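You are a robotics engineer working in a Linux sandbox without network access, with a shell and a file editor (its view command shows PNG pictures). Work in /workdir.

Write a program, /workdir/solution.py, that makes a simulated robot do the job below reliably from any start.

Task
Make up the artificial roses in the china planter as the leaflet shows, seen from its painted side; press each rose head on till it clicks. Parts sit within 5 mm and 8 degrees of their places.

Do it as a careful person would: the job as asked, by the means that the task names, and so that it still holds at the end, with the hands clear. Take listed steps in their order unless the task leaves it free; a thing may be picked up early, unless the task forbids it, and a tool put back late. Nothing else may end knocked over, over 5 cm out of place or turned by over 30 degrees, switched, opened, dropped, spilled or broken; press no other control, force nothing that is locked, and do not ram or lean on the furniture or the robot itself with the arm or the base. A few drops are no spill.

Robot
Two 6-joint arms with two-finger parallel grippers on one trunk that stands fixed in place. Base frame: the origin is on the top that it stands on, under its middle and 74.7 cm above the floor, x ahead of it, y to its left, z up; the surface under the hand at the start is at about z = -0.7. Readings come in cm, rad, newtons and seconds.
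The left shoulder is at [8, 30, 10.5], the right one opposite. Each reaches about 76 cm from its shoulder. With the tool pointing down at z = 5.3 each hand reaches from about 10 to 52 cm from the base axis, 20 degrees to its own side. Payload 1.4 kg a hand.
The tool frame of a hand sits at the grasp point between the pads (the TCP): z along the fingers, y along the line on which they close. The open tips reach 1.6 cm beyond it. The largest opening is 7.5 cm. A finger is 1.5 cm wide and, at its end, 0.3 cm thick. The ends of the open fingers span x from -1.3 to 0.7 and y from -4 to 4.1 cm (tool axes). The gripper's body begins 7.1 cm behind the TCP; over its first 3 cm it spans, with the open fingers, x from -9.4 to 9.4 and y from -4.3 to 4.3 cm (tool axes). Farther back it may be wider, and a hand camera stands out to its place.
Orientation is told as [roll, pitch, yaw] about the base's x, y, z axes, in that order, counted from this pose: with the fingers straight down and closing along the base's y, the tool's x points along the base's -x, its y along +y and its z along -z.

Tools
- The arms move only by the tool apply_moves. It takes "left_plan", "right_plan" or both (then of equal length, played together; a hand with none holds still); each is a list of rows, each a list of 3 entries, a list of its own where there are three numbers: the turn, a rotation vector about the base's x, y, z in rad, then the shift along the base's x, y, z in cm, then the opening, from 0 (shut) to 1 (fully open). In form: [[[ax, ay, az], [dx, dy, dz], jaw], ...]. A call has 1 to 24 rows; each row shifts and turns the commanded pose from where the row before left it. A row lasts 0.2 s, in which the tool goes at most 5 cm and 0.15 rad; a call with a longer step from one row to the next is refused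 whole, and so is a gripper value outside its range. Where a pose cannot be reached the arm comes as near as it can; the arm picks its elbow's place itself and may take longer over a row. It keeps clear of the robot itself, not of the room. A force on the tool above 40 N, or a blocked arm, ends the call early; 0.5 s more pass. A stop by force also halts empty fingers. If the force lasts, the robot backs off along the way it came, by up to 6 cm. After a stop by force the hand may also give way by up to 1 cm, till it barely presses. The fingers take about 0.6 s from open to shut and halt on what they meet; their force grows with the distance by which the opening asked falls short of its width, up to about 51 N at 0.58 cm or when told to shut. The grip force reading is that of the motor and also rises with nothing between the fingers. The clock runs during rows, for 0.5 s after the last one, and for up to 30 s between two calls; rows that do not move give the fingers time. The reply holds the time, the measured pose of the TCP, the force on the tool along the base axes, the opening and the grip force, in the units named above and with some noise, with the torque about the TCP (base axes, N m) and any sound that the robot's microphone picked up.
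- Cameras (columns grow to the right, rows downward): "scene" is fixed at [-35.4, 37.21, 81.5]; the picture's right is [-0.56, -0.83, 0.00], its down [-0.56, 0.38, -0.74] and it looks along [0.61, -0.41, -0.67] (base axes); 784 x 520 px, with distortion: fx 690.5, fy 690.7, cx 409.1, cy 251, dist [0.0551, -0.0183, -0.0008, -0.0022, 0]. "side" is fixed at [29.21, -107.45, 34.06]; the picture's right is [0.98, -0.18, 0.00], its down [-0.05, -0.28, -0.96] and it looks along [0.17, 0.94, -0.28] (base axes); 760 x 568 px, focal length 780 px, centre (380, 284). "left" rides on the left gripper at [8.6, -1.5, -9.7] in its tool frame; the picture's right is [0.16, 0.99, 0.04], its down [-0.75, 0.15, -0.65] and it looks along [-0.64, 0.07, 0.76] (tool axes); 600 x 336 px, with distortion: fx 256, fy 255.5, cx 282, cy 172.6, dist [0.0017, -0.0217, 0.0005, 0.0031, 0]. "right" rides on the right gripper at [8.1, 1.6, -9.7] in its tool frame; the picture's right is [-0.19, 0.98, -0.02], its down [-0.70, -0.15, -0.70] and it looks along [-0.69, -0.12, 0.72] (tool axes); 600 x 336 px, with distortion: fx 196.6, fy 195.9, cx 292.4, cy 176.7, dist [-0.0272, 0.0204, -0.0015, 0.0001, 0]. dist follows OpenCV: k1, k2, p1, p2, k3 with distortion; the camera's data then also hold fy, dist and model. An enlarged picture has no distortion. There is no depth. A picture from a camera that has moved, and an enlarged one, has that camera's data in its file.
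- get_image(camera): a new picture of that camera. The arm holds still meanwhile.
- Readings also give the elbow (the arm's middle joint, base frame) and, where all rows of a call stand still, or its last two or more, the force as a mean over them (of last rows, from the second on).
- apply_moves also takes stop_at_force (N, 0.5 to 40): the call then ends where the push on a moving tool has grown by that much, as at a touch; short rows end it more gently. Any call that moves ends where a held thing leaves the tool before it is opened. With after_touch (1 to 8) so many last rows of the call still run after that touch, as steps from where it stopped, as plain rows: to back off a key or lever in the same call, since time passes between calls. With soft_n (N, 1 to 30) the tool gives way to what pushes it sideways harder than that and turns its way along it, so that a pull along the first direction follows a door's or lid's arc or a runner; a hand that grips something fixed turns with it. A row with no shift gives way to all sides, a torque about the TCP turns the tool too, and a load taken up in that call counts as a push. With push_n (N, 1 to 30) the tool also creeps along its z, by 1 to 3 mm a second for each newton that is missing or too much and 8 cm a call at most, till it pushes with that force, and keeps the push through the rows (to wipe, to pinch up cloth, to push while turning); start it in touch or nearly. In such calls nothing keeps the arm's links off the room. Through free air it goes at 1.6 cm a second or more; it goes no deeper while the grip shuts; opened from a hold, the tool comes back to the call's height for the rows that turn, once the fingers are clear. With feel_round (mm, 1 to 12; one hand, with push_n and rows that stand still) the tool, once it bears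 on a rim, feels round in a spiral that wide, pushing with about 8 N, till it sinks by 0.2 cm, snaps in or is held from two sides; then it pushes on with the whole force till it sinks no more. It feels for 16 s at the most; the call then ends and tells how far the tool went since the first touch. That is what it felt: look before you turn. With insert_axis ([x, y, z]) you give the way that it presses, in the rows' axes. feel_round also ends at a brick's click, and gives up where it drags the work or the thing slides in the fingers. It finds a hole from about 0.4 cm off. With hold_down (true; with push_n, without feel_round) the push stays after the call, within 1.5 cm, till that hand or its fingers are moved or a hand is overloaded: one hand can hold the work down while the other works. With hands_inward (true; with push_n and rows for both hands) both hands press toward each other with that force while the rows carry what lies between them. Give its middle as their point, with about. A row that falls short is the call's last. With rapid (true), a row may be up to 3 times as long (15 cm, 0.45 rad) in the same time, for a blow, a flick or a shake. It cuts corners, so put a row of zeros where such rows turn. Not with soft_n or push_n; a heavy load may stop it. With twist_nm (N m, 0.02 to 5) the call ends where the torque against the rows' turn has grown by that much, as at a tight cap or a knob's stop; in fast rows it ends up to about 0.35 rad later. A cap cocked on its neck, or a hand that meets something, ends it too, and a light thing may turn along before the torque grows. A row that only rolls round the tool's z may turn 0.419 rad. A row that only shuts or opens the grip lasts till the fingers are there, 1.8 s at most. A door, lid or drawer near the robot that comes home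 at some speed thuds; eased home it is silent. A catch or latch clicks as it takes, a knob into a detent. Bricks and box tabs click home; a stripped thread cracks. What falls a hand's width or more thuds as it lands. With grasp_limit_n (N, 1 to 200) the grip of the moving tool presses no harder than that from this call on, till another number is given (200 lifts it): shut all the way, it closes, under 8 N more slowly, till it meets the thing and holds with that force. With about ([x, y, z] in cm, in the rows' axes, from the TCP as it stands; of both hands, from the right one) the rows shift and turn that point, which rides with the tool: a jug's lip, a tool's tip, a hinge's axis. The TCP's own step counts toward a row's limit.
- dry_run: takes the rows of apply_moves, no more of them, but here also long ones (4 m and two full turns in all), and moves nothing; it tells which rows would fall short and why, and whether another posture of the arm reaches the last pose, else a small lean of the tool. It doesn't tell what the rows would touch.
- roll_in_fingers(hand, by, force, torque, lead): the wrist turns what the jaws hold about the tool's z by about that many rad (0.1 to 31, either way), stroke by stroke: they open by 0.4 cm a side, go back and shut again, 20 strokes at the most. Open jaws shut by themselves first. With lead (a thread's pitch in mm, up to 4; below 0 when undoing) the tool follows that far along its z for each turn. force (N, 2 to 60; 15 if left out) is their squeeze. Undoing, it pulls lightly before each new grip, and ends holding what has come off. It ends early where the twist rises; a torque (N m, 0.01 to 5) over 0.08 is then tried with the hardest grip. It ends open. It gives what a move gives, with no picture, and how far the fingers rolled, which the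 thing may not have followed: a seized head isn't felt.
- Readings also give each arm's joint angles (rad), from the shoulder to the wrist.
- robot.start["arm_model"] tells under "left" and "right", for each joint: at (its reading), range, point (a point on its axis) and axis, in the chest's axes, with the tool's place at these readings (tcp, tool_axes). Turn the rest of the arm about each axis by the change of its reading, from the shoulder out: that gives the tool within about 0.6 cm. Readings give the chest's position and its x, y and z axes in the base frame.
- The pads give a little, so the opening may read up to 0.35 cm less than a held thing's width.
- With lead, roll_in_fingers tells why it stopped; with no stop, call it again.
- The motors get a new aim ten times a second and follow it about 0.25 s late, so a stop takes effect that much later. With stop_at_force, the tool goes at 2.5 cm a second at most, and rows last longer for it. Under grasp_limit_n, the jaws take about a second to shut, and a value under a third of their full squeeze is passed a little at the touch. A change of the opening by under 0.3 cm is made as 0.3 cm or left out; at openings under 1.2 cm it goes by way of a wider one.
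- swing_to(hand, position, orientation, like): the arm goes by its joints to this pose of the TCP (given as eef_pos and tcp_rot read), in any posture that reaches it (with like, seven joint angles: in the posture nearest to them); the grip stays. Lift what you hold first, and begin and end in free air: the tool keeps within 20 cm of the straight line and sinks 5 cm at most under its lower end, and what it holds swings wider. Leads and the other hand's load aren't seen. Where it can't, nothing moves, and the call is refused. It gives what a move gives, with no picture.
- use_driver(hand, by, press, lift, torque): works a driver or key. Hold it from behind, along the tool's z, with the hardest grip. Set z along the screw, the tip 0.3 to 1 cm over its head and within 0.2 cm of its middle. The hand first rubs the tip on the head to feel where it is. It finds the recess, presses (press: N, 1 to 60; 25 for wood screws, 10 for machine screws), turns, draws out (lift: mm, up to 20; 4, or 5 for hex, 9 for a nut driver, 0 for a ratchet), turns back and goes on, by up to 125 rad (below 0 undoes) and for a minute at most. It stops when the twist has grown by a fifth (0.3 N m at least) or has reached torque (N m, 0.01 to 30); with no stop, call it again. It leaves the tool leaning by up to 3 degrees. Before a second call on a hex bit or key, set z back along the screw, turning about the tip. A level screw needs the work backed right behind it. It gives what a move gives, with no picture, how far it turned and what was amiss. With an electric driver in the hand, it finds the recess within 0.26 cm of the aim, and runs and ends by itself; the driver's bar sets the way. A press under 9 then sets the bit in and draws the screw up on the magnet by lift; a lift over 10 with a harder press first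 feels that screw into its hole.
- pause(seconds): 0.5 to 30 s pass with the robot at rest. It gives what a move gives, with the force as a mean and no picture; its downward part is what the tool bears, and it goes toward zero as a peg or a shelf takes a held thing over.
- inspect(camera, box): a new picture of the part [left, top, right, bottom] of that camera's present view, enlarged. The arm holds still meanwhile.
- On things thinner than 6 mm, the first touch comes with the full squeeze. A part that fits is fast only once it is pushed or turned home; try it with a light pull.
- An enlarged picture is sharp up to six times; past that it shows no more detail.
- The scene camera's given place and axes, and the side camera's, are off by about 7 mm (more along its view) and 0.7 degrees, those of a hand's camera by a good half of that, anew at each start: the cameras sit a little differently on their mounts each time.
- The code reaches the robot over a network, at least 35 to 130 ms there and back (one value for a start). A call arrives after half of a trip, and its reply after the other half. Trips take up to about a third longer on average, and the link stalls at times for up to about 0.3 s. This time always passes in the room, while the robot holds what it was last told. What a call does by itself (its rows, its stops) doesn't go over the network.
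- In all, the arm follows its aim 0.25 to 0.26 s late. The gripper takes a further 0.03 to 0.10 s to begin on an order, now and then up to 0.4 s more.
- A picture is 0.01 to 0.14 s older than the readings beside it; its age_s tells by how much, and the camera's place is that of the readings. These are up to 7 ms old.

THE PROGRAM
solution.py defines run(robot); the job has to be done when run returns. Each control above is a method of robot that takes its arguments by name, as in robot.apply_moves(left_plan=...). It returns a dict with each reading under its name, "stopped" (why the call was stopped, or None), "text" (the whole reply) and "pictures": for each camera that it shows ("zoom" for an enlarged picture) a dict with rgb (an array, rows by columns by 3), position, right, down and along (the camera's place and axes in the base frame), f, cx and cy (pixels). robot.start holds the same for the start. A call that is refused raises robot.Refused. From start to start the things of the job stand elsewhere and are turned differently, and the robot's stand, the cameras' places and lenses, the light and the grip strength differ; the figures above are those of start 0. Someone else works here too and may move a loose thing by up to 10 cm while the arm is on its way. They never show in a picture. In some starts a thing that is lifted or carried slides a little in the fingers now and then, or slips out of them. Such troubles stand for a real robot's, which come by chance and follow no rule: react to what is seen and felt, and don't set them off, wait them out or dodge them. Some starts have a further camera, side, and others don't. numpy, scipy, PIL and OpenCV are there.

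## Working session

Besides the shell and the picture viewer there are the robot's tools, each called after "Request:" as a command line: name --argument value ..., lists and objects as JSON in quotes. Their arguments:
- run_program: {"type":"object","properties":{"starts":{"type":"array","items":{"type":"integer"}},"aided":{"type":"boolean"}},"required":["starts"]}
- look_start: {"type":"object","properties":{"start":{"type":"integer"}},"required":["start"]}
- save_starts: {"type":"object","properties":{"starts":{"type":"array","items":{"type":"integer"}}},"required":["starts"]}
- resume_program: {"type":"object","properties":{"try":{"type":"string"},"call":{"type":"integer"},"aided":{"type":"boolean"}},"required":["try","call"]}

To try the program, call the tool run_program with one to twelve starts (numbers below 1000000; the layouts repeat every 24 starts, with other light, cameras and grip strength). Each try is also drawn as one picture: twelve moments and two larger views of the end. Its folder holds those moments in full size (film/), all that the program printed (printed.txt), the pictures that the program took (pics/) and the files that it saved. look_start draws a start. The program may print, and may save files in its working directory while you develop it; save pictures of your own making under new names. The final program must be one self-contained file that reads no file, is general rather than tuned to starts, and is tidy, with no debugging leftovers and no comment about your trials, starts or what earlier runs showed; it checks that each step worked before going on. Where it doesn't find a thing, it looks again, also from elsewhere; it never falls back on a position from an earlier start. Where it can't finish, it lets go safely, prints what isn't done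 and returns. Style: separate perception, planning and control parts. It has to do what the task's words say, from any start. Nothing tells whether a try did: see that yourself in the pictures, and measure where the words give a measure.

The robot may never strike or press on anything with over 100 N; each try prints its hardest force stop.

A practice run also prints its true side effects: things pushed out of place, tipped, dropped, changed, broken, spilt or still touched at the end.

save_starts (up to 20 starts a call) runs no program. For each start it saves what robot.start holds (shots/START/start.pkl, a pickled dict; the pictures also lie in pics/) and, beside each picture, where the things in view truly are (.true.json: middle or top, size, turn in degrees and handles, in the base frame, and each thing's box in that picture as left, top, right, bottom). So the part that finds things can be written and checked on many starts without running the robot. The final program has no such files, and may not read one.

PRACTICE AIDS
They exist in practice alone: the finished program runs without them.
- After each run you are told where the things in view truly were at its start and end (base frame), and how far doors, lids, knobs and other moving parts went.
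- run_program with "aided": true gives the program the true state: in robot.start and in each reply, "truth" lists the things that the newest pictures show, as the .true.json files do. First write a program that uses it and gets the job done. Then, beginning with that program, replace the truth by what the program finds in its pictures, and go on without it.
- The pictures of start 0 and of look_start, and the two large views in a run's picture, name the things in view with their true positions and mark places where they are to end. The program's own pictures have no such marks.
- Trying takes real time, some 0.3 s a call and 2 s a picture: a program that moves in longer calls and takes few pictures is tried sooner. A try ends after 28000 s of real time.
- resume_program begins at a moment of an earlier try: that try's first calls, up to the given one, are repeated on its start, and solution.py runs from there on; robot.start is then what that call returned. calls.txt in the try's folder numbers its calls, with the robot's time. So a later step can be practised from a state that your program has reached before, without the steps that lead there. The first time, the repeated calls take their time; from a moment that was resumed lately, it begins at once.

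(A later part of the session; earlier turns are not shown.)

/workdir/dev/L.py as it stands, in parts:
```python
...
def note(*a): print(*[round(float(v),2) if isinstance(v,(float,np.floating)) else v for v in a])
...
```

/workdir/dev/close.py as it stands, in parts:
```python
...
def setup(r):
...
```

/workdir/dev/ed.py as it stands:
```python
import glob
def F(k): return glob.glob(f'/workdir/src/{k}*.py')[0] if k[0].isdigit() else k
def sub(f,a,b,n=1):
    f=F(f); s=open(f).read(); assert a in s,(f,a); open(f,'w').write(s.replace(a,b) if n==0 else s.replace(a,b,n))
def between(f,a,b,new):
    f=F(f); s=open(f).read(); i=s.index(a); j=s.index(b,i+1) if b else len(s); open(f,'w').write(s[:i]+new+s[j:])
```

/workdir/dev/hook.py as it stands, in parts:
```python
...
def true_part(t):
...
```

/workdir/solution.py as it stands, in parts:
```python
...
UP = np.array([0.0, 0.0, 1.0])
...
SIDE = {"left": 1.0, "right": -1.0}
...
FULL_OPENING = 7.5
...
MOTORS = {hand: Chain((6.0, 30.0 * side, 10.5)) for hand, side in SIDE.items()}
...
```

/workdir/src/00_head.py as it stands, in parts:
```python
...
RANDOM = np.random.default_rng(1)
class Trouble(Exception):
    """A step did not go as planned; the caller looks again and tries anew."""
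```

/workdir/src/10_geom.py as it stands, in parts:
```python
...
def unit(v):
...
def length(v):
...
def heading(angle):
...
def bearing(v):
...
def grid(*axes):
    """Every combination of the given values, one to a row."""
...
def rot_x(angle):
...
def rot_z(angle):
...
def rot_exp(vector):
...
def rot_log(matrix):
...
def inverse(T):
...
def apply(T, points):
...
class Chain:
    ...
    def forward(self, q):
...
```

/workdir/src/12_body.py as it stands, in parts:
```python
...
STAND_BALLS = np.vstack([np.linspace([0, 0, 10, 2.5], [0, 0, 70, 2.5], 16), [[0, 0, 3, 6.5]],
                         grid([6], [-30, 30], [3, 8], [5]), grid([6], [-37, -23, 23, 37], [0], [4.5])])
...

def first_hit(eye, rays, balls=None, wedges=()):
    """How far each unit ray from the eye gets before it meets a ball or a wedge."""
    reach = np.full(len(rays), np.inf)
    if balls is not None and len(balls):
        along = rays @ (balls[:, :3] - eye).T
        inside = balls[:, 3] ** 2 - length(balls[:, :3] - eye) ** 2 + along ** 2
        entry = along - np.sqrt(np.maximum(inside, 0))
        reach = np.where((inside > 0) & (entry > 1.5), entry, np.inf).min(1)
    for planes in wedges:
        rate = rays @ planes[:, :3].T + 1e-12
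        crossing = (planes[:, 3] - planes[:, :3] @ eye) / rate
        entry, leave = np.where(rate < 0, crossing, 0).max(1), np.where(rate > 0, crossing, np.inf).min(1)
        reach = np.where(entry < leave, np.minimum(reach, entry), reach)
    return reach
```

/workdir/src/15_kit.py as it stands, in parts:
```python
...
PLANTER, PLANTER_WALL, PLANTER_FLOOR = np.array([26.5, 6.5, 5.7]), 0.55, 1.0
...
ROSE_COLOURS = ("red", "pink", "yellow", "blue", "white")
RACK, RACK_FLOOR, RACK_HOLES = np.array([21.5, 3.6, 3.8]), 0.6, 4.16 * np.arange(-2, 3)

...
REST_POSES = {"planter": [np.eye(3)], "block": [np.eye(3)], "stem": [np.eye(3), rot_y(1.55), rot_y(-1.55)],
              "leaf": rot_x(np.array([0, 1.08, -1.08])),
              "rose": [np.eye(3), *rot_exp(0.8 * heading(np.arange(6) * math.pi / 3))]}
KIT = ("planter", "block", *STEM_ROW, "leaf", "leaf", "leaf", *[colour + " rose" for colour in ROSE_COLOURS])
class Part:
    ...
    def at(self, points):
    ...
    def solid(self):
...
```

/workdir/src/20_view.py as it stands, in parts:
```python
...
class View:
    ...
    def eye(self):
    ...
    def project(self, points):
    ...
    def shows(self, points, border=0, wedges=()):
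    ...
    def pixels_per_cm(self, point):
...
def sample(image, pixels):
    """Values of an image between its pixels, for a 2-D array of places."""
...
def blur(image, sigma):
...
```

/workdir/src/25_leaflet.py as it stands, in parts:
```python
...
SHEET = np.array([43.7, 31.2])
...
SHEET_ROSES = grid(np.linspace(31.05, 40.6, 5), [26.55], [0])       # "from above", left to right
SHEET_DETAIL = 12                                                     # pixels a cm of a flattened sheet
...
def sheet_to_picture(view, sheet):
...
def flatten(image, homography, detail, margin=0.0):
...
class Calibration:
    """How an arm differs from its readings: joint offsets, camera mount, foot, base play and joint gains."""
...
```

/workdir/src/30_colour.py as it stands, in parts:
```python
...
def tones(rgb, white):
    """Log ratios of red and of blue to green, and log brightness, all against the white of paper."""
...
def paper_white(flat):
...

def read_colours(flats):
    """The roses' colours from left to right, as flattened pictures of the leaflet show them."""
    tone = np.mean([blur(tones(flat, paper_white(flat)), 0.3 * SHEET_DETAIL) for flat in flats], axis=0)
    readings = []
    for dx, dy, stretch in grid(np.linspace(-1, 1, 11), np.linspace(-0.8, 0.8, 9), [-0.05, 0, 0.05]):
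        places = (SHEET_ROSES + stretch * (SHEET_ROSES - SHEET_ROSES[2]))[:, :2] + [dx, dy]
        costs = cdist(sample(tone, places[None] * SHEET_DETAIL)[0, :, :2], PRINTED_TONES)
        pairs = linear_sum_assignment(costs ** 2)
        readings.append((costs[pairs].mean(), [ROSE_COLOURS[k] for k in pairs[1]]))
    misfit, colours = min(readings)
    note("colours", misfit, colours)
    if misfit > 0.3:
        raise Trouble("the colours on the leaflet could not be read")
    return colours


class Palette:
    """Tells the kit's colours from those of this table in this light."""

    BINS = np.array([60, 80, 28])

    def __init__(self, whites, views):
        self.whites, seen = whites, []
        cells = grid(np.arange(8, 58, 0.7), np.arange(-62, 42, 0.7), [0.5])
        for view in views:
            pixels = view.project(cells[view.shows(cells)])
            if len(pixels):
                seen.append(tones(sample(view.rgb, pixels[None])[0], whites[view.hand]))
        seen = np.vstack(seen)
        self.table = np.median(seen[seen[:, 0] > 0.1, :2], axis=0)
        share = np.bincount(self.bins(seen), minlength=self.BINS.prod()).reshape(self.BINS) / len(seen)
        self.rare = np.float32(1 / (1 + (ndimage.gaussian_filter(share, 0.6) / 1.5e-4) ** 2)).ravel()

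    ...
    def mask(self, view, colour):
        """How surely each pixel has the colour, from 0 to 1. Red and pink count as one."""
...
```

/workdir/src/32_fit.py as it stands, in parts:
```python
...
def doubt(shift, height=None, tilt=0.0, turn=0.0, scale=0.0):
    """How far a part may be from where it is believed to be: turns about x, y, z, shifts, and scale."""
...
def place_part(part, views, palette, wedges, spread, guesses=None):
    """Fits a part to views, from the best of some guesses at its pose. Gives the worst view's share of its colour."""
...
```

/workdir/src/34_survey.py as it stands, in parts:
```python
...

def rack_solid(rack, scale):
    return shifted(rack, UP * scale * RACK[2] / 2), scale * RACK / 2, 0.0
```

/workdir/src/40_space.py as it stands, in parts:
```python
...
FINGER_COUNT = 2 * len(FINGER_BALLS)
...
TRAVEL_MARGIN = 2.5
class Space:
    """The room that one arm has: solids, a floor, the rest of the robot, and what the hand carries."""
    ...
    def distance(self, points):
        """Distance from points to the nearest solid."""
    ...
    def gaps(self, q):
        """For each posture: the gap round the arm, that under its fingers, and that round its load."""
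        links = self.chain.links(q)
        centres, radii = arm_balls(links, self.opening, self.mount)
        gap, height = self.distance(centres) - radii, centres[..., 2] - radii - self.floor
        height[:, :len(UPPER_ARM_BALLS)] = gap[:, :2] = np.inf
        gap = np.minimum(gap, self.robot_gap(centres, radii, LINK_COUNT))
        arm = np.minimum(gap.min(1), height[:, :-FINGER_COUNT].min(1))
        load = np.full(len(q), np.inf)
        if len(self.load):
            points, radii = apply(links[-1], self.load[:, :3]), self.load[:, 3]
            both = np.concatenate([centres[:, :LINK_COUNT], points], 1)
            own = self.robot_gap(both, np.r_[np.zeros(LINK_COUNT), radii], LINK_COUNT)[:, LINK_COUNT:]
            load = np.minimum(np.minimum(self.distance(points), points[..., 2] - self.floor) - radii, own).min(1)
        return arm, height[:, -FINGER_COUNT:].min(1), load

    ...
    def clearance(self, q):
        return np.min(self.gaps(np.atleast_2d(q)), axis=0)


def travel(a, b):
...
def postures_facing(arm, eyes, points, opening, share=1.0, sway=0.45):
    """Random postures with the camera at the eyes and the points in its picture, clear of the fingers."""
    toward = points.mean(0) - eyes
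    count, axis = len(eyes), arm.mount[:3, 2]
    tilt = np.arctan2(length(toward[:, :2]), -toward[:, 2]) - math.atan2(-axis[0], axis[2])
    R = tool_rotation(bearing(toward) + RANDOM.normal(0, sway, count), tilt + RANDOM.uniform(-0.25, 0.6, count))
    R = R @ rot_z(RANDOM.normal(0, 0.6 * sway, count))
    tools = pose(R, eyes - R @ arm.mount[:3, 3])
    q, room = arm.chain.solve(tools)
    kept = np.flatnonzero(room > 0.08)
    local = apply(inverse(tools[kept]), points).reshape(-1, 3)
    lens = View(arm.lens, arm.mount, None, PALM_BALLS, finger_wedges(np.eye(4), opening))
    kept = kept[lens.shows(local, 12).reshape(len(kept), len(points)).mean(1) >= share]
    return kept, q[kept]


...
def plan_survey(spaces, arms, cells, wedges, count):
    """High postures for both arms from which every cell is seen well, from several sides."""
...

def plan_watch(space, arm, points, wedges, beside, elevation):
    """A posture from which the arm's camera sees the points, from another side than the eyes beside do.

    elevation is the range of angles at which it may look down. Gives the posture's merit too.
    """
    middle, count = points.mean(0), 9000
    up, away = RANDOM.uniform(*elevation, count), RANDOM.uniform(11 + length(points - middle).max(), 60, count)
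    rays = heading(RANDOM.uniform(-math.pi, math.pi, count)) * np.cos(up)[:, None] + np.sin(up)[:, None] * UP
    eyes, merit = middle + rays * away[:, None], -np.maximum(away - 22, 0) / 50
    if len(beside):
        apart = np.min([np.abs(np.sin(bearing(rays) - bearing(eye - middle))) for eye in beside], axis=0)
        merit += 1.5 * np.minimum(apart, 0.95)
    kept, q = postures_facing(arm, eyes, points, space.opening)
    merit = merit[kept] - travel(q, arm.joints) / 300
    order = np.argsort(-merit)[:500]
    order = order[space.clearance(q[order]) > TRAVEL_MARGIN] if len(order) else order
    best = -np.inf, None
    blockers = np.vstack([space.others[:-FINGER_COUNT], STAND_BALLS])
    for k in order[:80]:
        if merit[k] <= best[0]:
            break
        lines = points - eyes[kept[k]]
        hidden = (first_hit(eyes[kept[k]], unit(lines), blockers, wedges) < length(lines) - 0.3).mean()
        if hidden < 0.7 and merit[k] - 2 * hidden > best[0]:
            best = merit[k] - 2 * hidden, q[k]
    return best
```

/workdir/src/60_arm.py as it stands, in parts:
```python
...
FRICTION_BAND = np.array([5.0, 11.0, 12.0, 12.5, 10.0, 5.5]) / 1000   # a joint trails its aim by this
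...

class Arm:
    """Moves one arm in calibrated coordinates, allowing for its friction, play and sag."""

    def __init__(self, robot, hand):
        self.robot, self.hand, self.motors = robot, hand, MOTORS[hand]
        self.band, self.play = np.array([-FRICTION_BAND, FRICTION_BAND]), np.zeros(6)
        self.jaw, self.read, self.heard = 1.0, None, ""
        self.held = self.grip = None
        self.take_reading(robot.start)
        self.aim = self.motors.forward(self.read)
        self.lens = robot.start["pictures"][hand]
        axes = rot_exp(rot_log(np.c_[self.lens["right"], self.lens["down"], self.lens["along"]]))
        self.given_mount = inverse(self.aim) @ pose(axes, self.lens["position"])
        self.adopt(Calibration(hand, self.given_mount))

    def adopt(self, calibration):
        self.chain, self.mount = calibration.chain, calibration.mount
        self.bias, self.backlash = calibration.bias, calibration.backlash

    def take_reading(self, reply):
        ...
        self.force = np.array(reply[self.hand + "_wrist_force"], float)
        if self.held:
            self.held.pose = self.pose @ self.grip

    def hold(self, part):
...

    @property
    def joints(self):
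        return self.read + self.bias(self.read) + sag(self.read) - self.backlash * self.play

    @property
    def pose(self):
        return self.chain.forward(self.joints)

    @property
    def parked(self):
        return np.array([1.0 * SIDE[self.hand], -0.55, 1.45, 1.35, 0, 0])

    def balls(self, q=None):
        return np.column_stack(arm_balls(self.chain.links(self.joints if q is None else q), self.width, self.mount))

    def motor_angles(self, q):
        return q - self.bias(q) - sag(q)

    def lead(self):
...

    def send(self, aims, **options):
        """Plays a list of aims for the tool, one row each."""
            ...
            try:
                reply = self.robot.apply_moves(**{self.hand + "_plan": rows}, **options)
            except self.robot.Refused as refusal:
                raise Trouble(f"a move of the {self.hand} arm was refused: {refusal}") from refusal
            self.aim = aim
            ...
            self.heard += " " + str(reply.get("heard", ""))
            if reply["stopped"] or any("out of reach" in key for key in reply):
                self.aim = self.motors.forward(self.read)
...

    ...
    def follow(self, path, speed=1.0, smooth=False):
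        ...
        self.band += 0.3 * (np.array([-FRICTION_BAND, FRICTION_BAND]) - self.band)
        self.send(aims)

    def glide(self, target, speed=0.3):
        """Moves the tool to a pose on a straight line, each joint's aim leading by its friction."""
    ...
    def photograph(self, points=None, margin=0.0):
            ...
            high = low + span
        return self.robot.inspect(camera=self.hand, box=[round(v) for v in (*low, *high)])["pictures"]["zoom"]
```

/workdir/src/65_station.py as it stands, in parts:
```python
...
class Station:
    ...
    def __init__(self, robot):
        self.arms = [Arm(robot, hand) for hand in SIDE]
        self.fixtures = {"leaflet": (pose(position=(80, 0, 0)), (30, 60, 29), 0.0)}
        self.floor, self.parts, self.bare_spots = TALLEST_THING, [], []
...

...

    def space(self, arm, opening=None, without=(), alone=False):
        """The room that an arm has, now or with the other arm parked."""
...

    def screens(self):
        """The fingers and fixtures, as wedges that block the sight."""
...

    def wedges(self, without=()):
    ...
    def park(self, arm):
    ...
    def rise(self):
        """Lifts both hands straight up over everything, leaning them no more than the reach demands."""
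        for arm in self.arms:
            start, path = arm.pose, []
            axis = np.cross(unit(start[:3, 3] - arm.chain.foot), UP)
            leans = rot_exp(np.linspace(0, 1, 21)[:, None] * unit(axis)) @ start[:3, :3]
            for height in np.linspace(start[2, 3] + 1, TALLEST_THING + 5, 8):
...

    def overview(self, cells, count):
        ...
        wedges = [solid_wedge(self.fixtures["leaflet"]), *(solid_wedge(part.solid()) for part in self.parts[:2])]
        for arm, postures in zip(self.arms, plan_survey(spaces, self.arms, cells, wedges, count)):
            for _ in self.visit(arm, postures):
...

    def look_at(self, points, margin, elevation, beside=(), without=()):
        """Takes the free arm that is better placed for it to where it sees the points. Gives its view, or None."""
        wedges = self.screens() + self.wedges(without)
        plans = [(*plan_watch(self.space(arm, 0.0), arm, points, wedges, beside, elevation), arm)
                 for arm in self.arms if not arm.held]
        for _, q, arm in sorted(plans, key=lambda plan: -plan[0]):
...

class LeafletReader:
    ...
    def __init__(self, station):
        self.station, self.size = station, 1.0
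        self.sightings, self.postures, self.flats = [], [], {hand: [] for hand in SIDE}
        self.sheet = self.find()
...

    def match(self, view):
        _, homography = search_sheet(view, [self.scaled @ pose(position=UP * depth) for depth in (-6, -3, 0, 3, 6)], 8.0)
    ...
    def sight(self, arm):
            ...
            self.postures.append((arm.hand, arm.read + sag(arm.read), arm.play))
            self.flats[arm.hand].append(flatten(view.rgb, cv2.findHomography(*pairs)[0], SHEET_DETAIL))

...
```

```bash
cd /workdir && cp -r src src_bak1 && cat > /tmp/e1.py <<'EOF'
import sys; sys.path.insert(0,'dev')
from ed import *
# --- first_hit for many eyes
between('12','def first_hit',None,'''def first_hit(eyes, rays, balls=None, wedges=()):
    """How far each unit ray gets from its eye before it meets a ball or a wedge."""
    eyes, reach = np.atleast_2d(eyes), np.full(len(rays), np.inf)
    if balls is not None and len(balls):
        along = rays @ balls[:, :3].T - (rays * eyes).sum(1, keepdims=True)
        inside = balls[:, 3] ** 2 - cdist(eyes, balls[:, :3], "sqeuclidean") + along ** 2
        entry = along - np.sqrt(np.maximum(inside, 0))
        reach = np.where((inside > 0) & (entry > 1.5), entry, np.inf).min(1)
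    for planes in wedges:
        rate = planes[:, :3] @ rays.T + 1e-12
        crossing = (planes[:, 3:] - planes[:, :3] @ eyes.T) / rate
        entry, leave = np.where(rate < 0, crossing, 0).max(0), np.where(rate > 0, crossing, np.inf).min(0)
        reach = np.where(entry < leave, np.minimum(reach, entry), reach)
    return reach
''')
sub('15','"rose": [np.eye(3), *rot_exp(0.8 * heading(np.arange(6) * math.pi / 3))]}','"rose": [np.eye(3), *rot_exp(0.8 * heading(np.arange(6) * math.pi / 3)), rot_x(math.pi)]}')
sub('15','rot_x(np.array([0, 1.08, -1.08]))','rot_x(np.array([0, 1.08, -1.08, math.pi]))')
sub('15','RACK, RACK_FLOOR,','BOARD_HEIGHT = 1.5          # the kit\'s flat boards may lie anywhere on the table\nRACK, RACK_FLOOR,')
# --- colours
between('30','def read_colours','class Palette','''def read_colours(flat, white):
    """The roses' colours from left to right in a flattened picture of the leaflet, or None."""
    tone, readings = blur(tones(flat, white), 0.3 * SHEET_DETAIL), []
    for dx, dy, stretch in grid(np.linspace(-1, 1, 11), np.linspace(-0.8, 0.8, 9), [-0.05, 0, 0.05]):
        places = (SHEET_ROSES + stretch * (SHEET_ROSES - SHEET_ROSES[2]))[:, :2] + [dx, dy]
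        costs = cdist(sample(tone, places[None] * SHEET_DETAIL)[0, :, :2], PRINTED_TONES)
        pairs = linear_sum_assignment(costs ** 2)
        readings.append((costs[pairs].mean(), [ROSE_COLOURS[k] for k in pairs[1]]))
    misfit, colours = min(readings)
    note("colours", misfit, colours)
    return colours if misfit < 0.3 else None


''')
# --- space
sub('40','arm = np.minimum(gap.min(1), height[:, :-FINGER_COUNT].min(1))','arm = np.minimum(gap.min(1), height[:, :-FINGER_COUNT].min(1) - BOARD_HEIGHT)')
sub('40','''            load = np.minimum(np.minimum(self.distance(points), points[..., 2] - self.floor) - radii, own).min(1)''','''            above = points[..., 2] - self.floor - BOARD_HEIGHT
            load = np.minimum(np.minimum(self.distance(points), above) - radii, own).min(1)''')
sub('40','''        return np.min(self.gaps(np.atleast_2d(q)), axis=0)''','''        arm, under, load = self.gaps(np.atleast_2d(q))
        return np.min([arm, under - BOARD_HEIGHT, load], axis=0)''')
sub('40','kept = np.flatnonzero(room > 0.08)','kept = np.flatnonzero((room > 0.08) & (np.abs(q[:, 4]) < 1.0))')
between('40','def plan_watch',None,'''def plan_watch(space, arm, points, screens, things, beside, elevation):
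    """A posture from which the arm's camera sees the points, from another side than the eyes beside do.

    elevation is the range of angles at which it may look down. Screens and things must not stand in
    front of the points, and things had better not stand behind them. Gives the posture's merit too.
    """
    middle, count = points.mean(0), 12000
    up, away = RANDOM.uniform(*elevation, count), RANDOM.uniform(11 + length(points - middle).max(), 65, count)
    rays = heading(RANDOM.uniform(-math.pi, math.pi, count)) * np.cos(up)[:, None] + np.sin(up)[:, None] * UP
    eyes, merit = middle + rays * away[:, None], -np.maximum(away - 22, 0) / 50
    if len(beside):
        apart = np.min([np.abs(np.sin(bearing(rays) - bearing(eye - middle))) for eye in beside], axis=0)
        merit += 2.0 * np.sqrt(np.minimum(apart, 0.9))
    kept, q = postures_facing(arm, eyes, points, space.opening)
    merit = merit[kept] - travel(q, arm.joints) / 400
    order = np.argsort(-merit)[:500]
    order = order[space.clearance(q[order]) > TRAVEL_MARGIN] if len(order) else order
    if not len(order):
        return -np.inf, None
    eyes = np.repeat(eyes[kept[order]], len(points), axis=0)
    lines = np.tile(points, (len(order), 1)) - eyes
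    thing = first_hit(eyes, unit(lines), None, things)
    screen = first_hit(eyes, unit(lines), np.vstack([space.others[:-FINGER_COUNT], STAND_BALLS]), screens)
    hidden = (np.minimum(thing, screen) < length(lines) - 0.3).reshape(len(order), -1).mean(1)
    merit = merit[order] - 2.5 * hidden - np.isfinite(thing).reshape(len(order), -1).mean(1)
    best = np.argmax(merit - 99 * (hidden > 0.7))
    return (merit[best], q[order[best]]) if hidden[best] <= 0.7 else (-np.inf, None)
''')
# --- link
sub('60','class Arm:','''class Link:
    """Makes the calls to the robot, and hands the readings in each reply to both arms."""

    def __init__(self, robot):
        self.robot, self.arms, self.sounds = robot, [], ""

    def call(self, name, **arguments):
        try:
            reply = getattr(self.robot, name)(**arguments)
        except self.robot.Refused as refusal:
            raise Trouble(f"{name} was refused: {refusal}") from refusal
        for arm in self.arms:
            if arm.hand + "_eef_pos" in reply:
                arm.take_reading(reply)
        self.sounds += str(reply.get("heard") or "")
        return reply


class Arm:''')
between('60','    def __init__(self, robot, hand):','    def adopt','''    def __init__(self, link, hand):
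        self.link, self.hand, self.motors = link, hand, MOTORS[hand]
        self.band, self.play = np.array([-FRICTION_BAND, FRICTION_BAND]), np.zeros(6)
        self.jaw, self.read, self.held, self.grip = 1.0, None, None, None
        self.reserved = []          # postures that the other arm has to leave free
        self.take_reading(link.robot.start)
        self.aim = self.motors.forward(self.read)
        self.lens = link.robot.start["pictures"][hand]
        axes = rot_exp(rot_log(np.c_[self.lens["right"], self.lens["down"], self.lens["along"]]))
        self.given_mount = inverse(self.aim) @ pose(axes, self.lens["position"])
        self.adopt(Calibration(hand, self.given_mount))

''')
between('60','            try:\n                reply = self.robot.apply_moves','            if reply["stopped"]','''            reply = self.link.call("apply_moves", **{self.hand + "_plan": rows}, **options)
            self.aim = aim
''')
sub('60','''        self.send(aims)

    def glide''','''        self.send(aims + aims[-1:])

    def glide''')
sub('60','''        return self.robot.inspect(camera=self.hand, box=[round(v) for v in (*low, *high)])["pictures"]["zoom"]''','''        return self.link.call("inspect", camera=self.hand, box=[round(v) for v in (*low, *high)])["pictures"]["zoom"]''')
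# --- station
sub('65','        self.arms = [Arm(robot, hand) for hand in SIDE]\n','        self.link = Link(robot)\n        self.arms = self.link.arms = [Arm(self.link, hand) for hand in SIDE]\n')
between('65','    def space(self','    def screens','''    @property
    def free_arms(self):
        return [arm for arm in self.arms if not arm.held]

    def space(self, arm, opening=None, without=(), alone=False, extra=()):
        """The room that an arm has: now, or with the other arm parked, or with parts taken away or added."""
        solids = [part.solid() for part in (*self.parts, *extra) if part not in (*without, arm.held)]
        other, load = self.other(arm), None
        if arm.held:
            balls = arm.held.balls()
            load = np.c_[apply(arm.grip, balls[:, :3]), balls[:, 3]]
        others = [other.balls(q)[:-FINGER_COUNT] for q in other.reserved] + [other.balls(other.parked if alone else None)]
        return Space(arm, [*self.fixtures.values(), *solids], self.floor, np.vstack(others),
                     max(arm.width, arm.jaw * FULL_OPENING) if opening is None else opening, load)

''')
sub('65','''        for arm in self.arms:
            self.park(arm)
            arm.jaw = 0.0
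        spaces, views = [self.space(arm, 0.0) for arm in self.arms], []''','''        arms = self.free_arms
        for arm in arms:
            self.park(arm)
            arm.jaw = 0.0
        spaces, views = [self.space(arm, 0.0) for arm in arms], []''')
sub('65','zip(self.arms, plan_survey(spaces, self.arms, cells, wedges, count))','zip(arms, plan_survey(spaces, arms, cells, wedges, count))')
sub('65','''        wedges = self.screens() + self.wedges(without)
        plans = [(*plan_watch(self.space(arm, 0.0), arm, points, wedges, beside, elevation), arm)
                 for arm in self.arms if not arm.held]''','''        sight = points, self.screens(), self.wedges(without), beside, elevation
        plans = [(*plan_watch(self.space(arm, 0.0), arm, *sight), arm) for arm in self.free_arms]''')
sub('65','self.sightings, self.postures, self.flats =','self.sightings, self.postures, self.whites =')
sub('65','self.flats[arm.hand].append(flatten(view.rgb, cv2.findHomography(*pairs)[0], SHEET_DETAIL))','self.whites[arm.hand].append(paper_white(flatten(view.rgb, cv2.findHomography(*pairs)[0], 4)))')
sub('65','self.flats','self.whites',0)
sub('65','''    def match(self, view):''','''    @property
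    def floor(self):
        """The table's height, as the leaflet's stand tells it."""
        return apply(self.scaled, (SHEET[0] / 2, SHEET[1], 0))[2] - 0.7

    def match(self, view):''')
open(F('65'),'a').write('''
    def colours(self):
        """The roses' colours from left to right, once two close looks at the leaflet agree on them."""
        eyes, readings = [], []
        for _ in range(6):
            view = self.station.look_at(apply(self.scaled, SHEET_ROSES), 4.0, (0.3, 1.0), eyes[-1:])
            if view:
                flat = flatten(blur(view.rgb, 1.0), sheet_to_picture(view, self.scaled), SHEET_DETAIL)
                colours = read_colours(flat, np.median(self.whites[view.hand], axis=0))
                if colours and colours in readings:
                    return colours
                eyes.append(view.eye), readings.append(colours)
        raise Trouble("the colours on the leaflet could not be read")
''')
sub('34','''def rack_solid(rack, scale):''','''def rack_round(stems, floor):
    """The pose of the rack in which the stems stand."""
    feet = np.array([stem.at(UP * RACK[2] / 2) for stem in stems])
    return pose(rot_z(bearing(np.linalg.svd(feet - feet.mean(0))[2][0])), np.r_[feet.mean(0)[:2], floor])


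def rack_solid(rack, scale):''')
EOF
python3 /tmp/e1.py; cat > /tmp/paint.py <<'EOF'
exec(open('dev/close.py').read())
for r in runs:
    D,pal=setup(r); parts=[true_part(t) for t,V in D['close']]
    for p,(t,V) in zip(parts,D['close']):
        if p.kind!='planter': continue
        W=[w for o in parts if o is not p for w in o.wedges()]
        _n=note; note=lambda *a:0
        sh=place_part(p,V,pal,W,doubt(.8,.6,.01,.06,.03)); note=_n
        out=[]
        for side in (-1,1):
            P=p.at(grid(np.linspace(-8,8,80),[side*PLANTER[1]/2],np.linspace(1.6,4.0,12))); o=[]
            for v in V+D['views']:
                s=v.shows(P,2,W+p.wedges())
                if s.mean()>.5 and unit(v.eye-P.mean(0))@p.pose[:3,1]*side>.2:
                    o.append((round(v.pixels_per_cm(P.mean(0))*(unit(v.eye-P.mean(0))@p.pose[:3,1]*side)),round(float(sample(np.float32(pal.mask(v,'paint')),v.project(P[s])[None]).mean()*100),1)))
            out.append(sorted(o)[::-1][:4])
        print(r[4:],round(t['yaw']),round(sh,2),*out)
EOF
python3 /tmp/paint.py; df -h /workdir | tail -1; du -sh runs
```

```text
start32 -118 0.81 [(11, 16.8), (6, 12.1), (3, 0.7), (2, 0.0)] []
start45 -99 0.89 [(13, 13.6), (5, 4.1), (3, 2.0), (3, 1.9)] []
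start48 -81 0.96 [(11, 12.3), (4, 1.2), (2, 0.0), (2, 0.0)] []
start49 99 0.96 [] [(8, 0.0), (4, 0.0), (3, 0.0), (3, 0.0)]
start50 -97 0.93 [(14, 15.4), (6, 7.6), (4, 2.1), (3, 5.1)] []
start51 -82 0.96 [(9, 15.1), (4, 5.5), (3, 3.2), (3, 2.6)] []
start53 -93 0.95 [(9, 13.7), (9, 13.4), (6, 11.4), (3, 3.6)] []
start57 -89 0.94 [(11, 16.4), (9, 15.3), (5, 11.0), (4, 9.9)] []
start58 84 0.92 [] [(9, 0.0), (6, 0.0), (6, 0.0), (4, 0.0)]
start61 -42 0.86 [(4, 3.1), (4, 2.4), (4, 0.1)] [(9, 0.0), (2, 0.0)]
start62 -96 0.97 [(7, 6.6), (5, 1.2), (4, 1.7), (3, 0.4)] []
start65 -99 0.94 [(10, 16.0), (8, 13.7), (3, 1.7), (2, 1.6)] []
start67 -88 0.98 [(11, 13.0), (10, 12.9), (8, 11.4), (5, 9.5)] []
start70 -69 0.93 [(10, 17.5), (8, 15.4), (6, 14.6), (3, 1.8)] []
/dev/vda        252G  3.1G   79G   4% /
1.4G	runs
```

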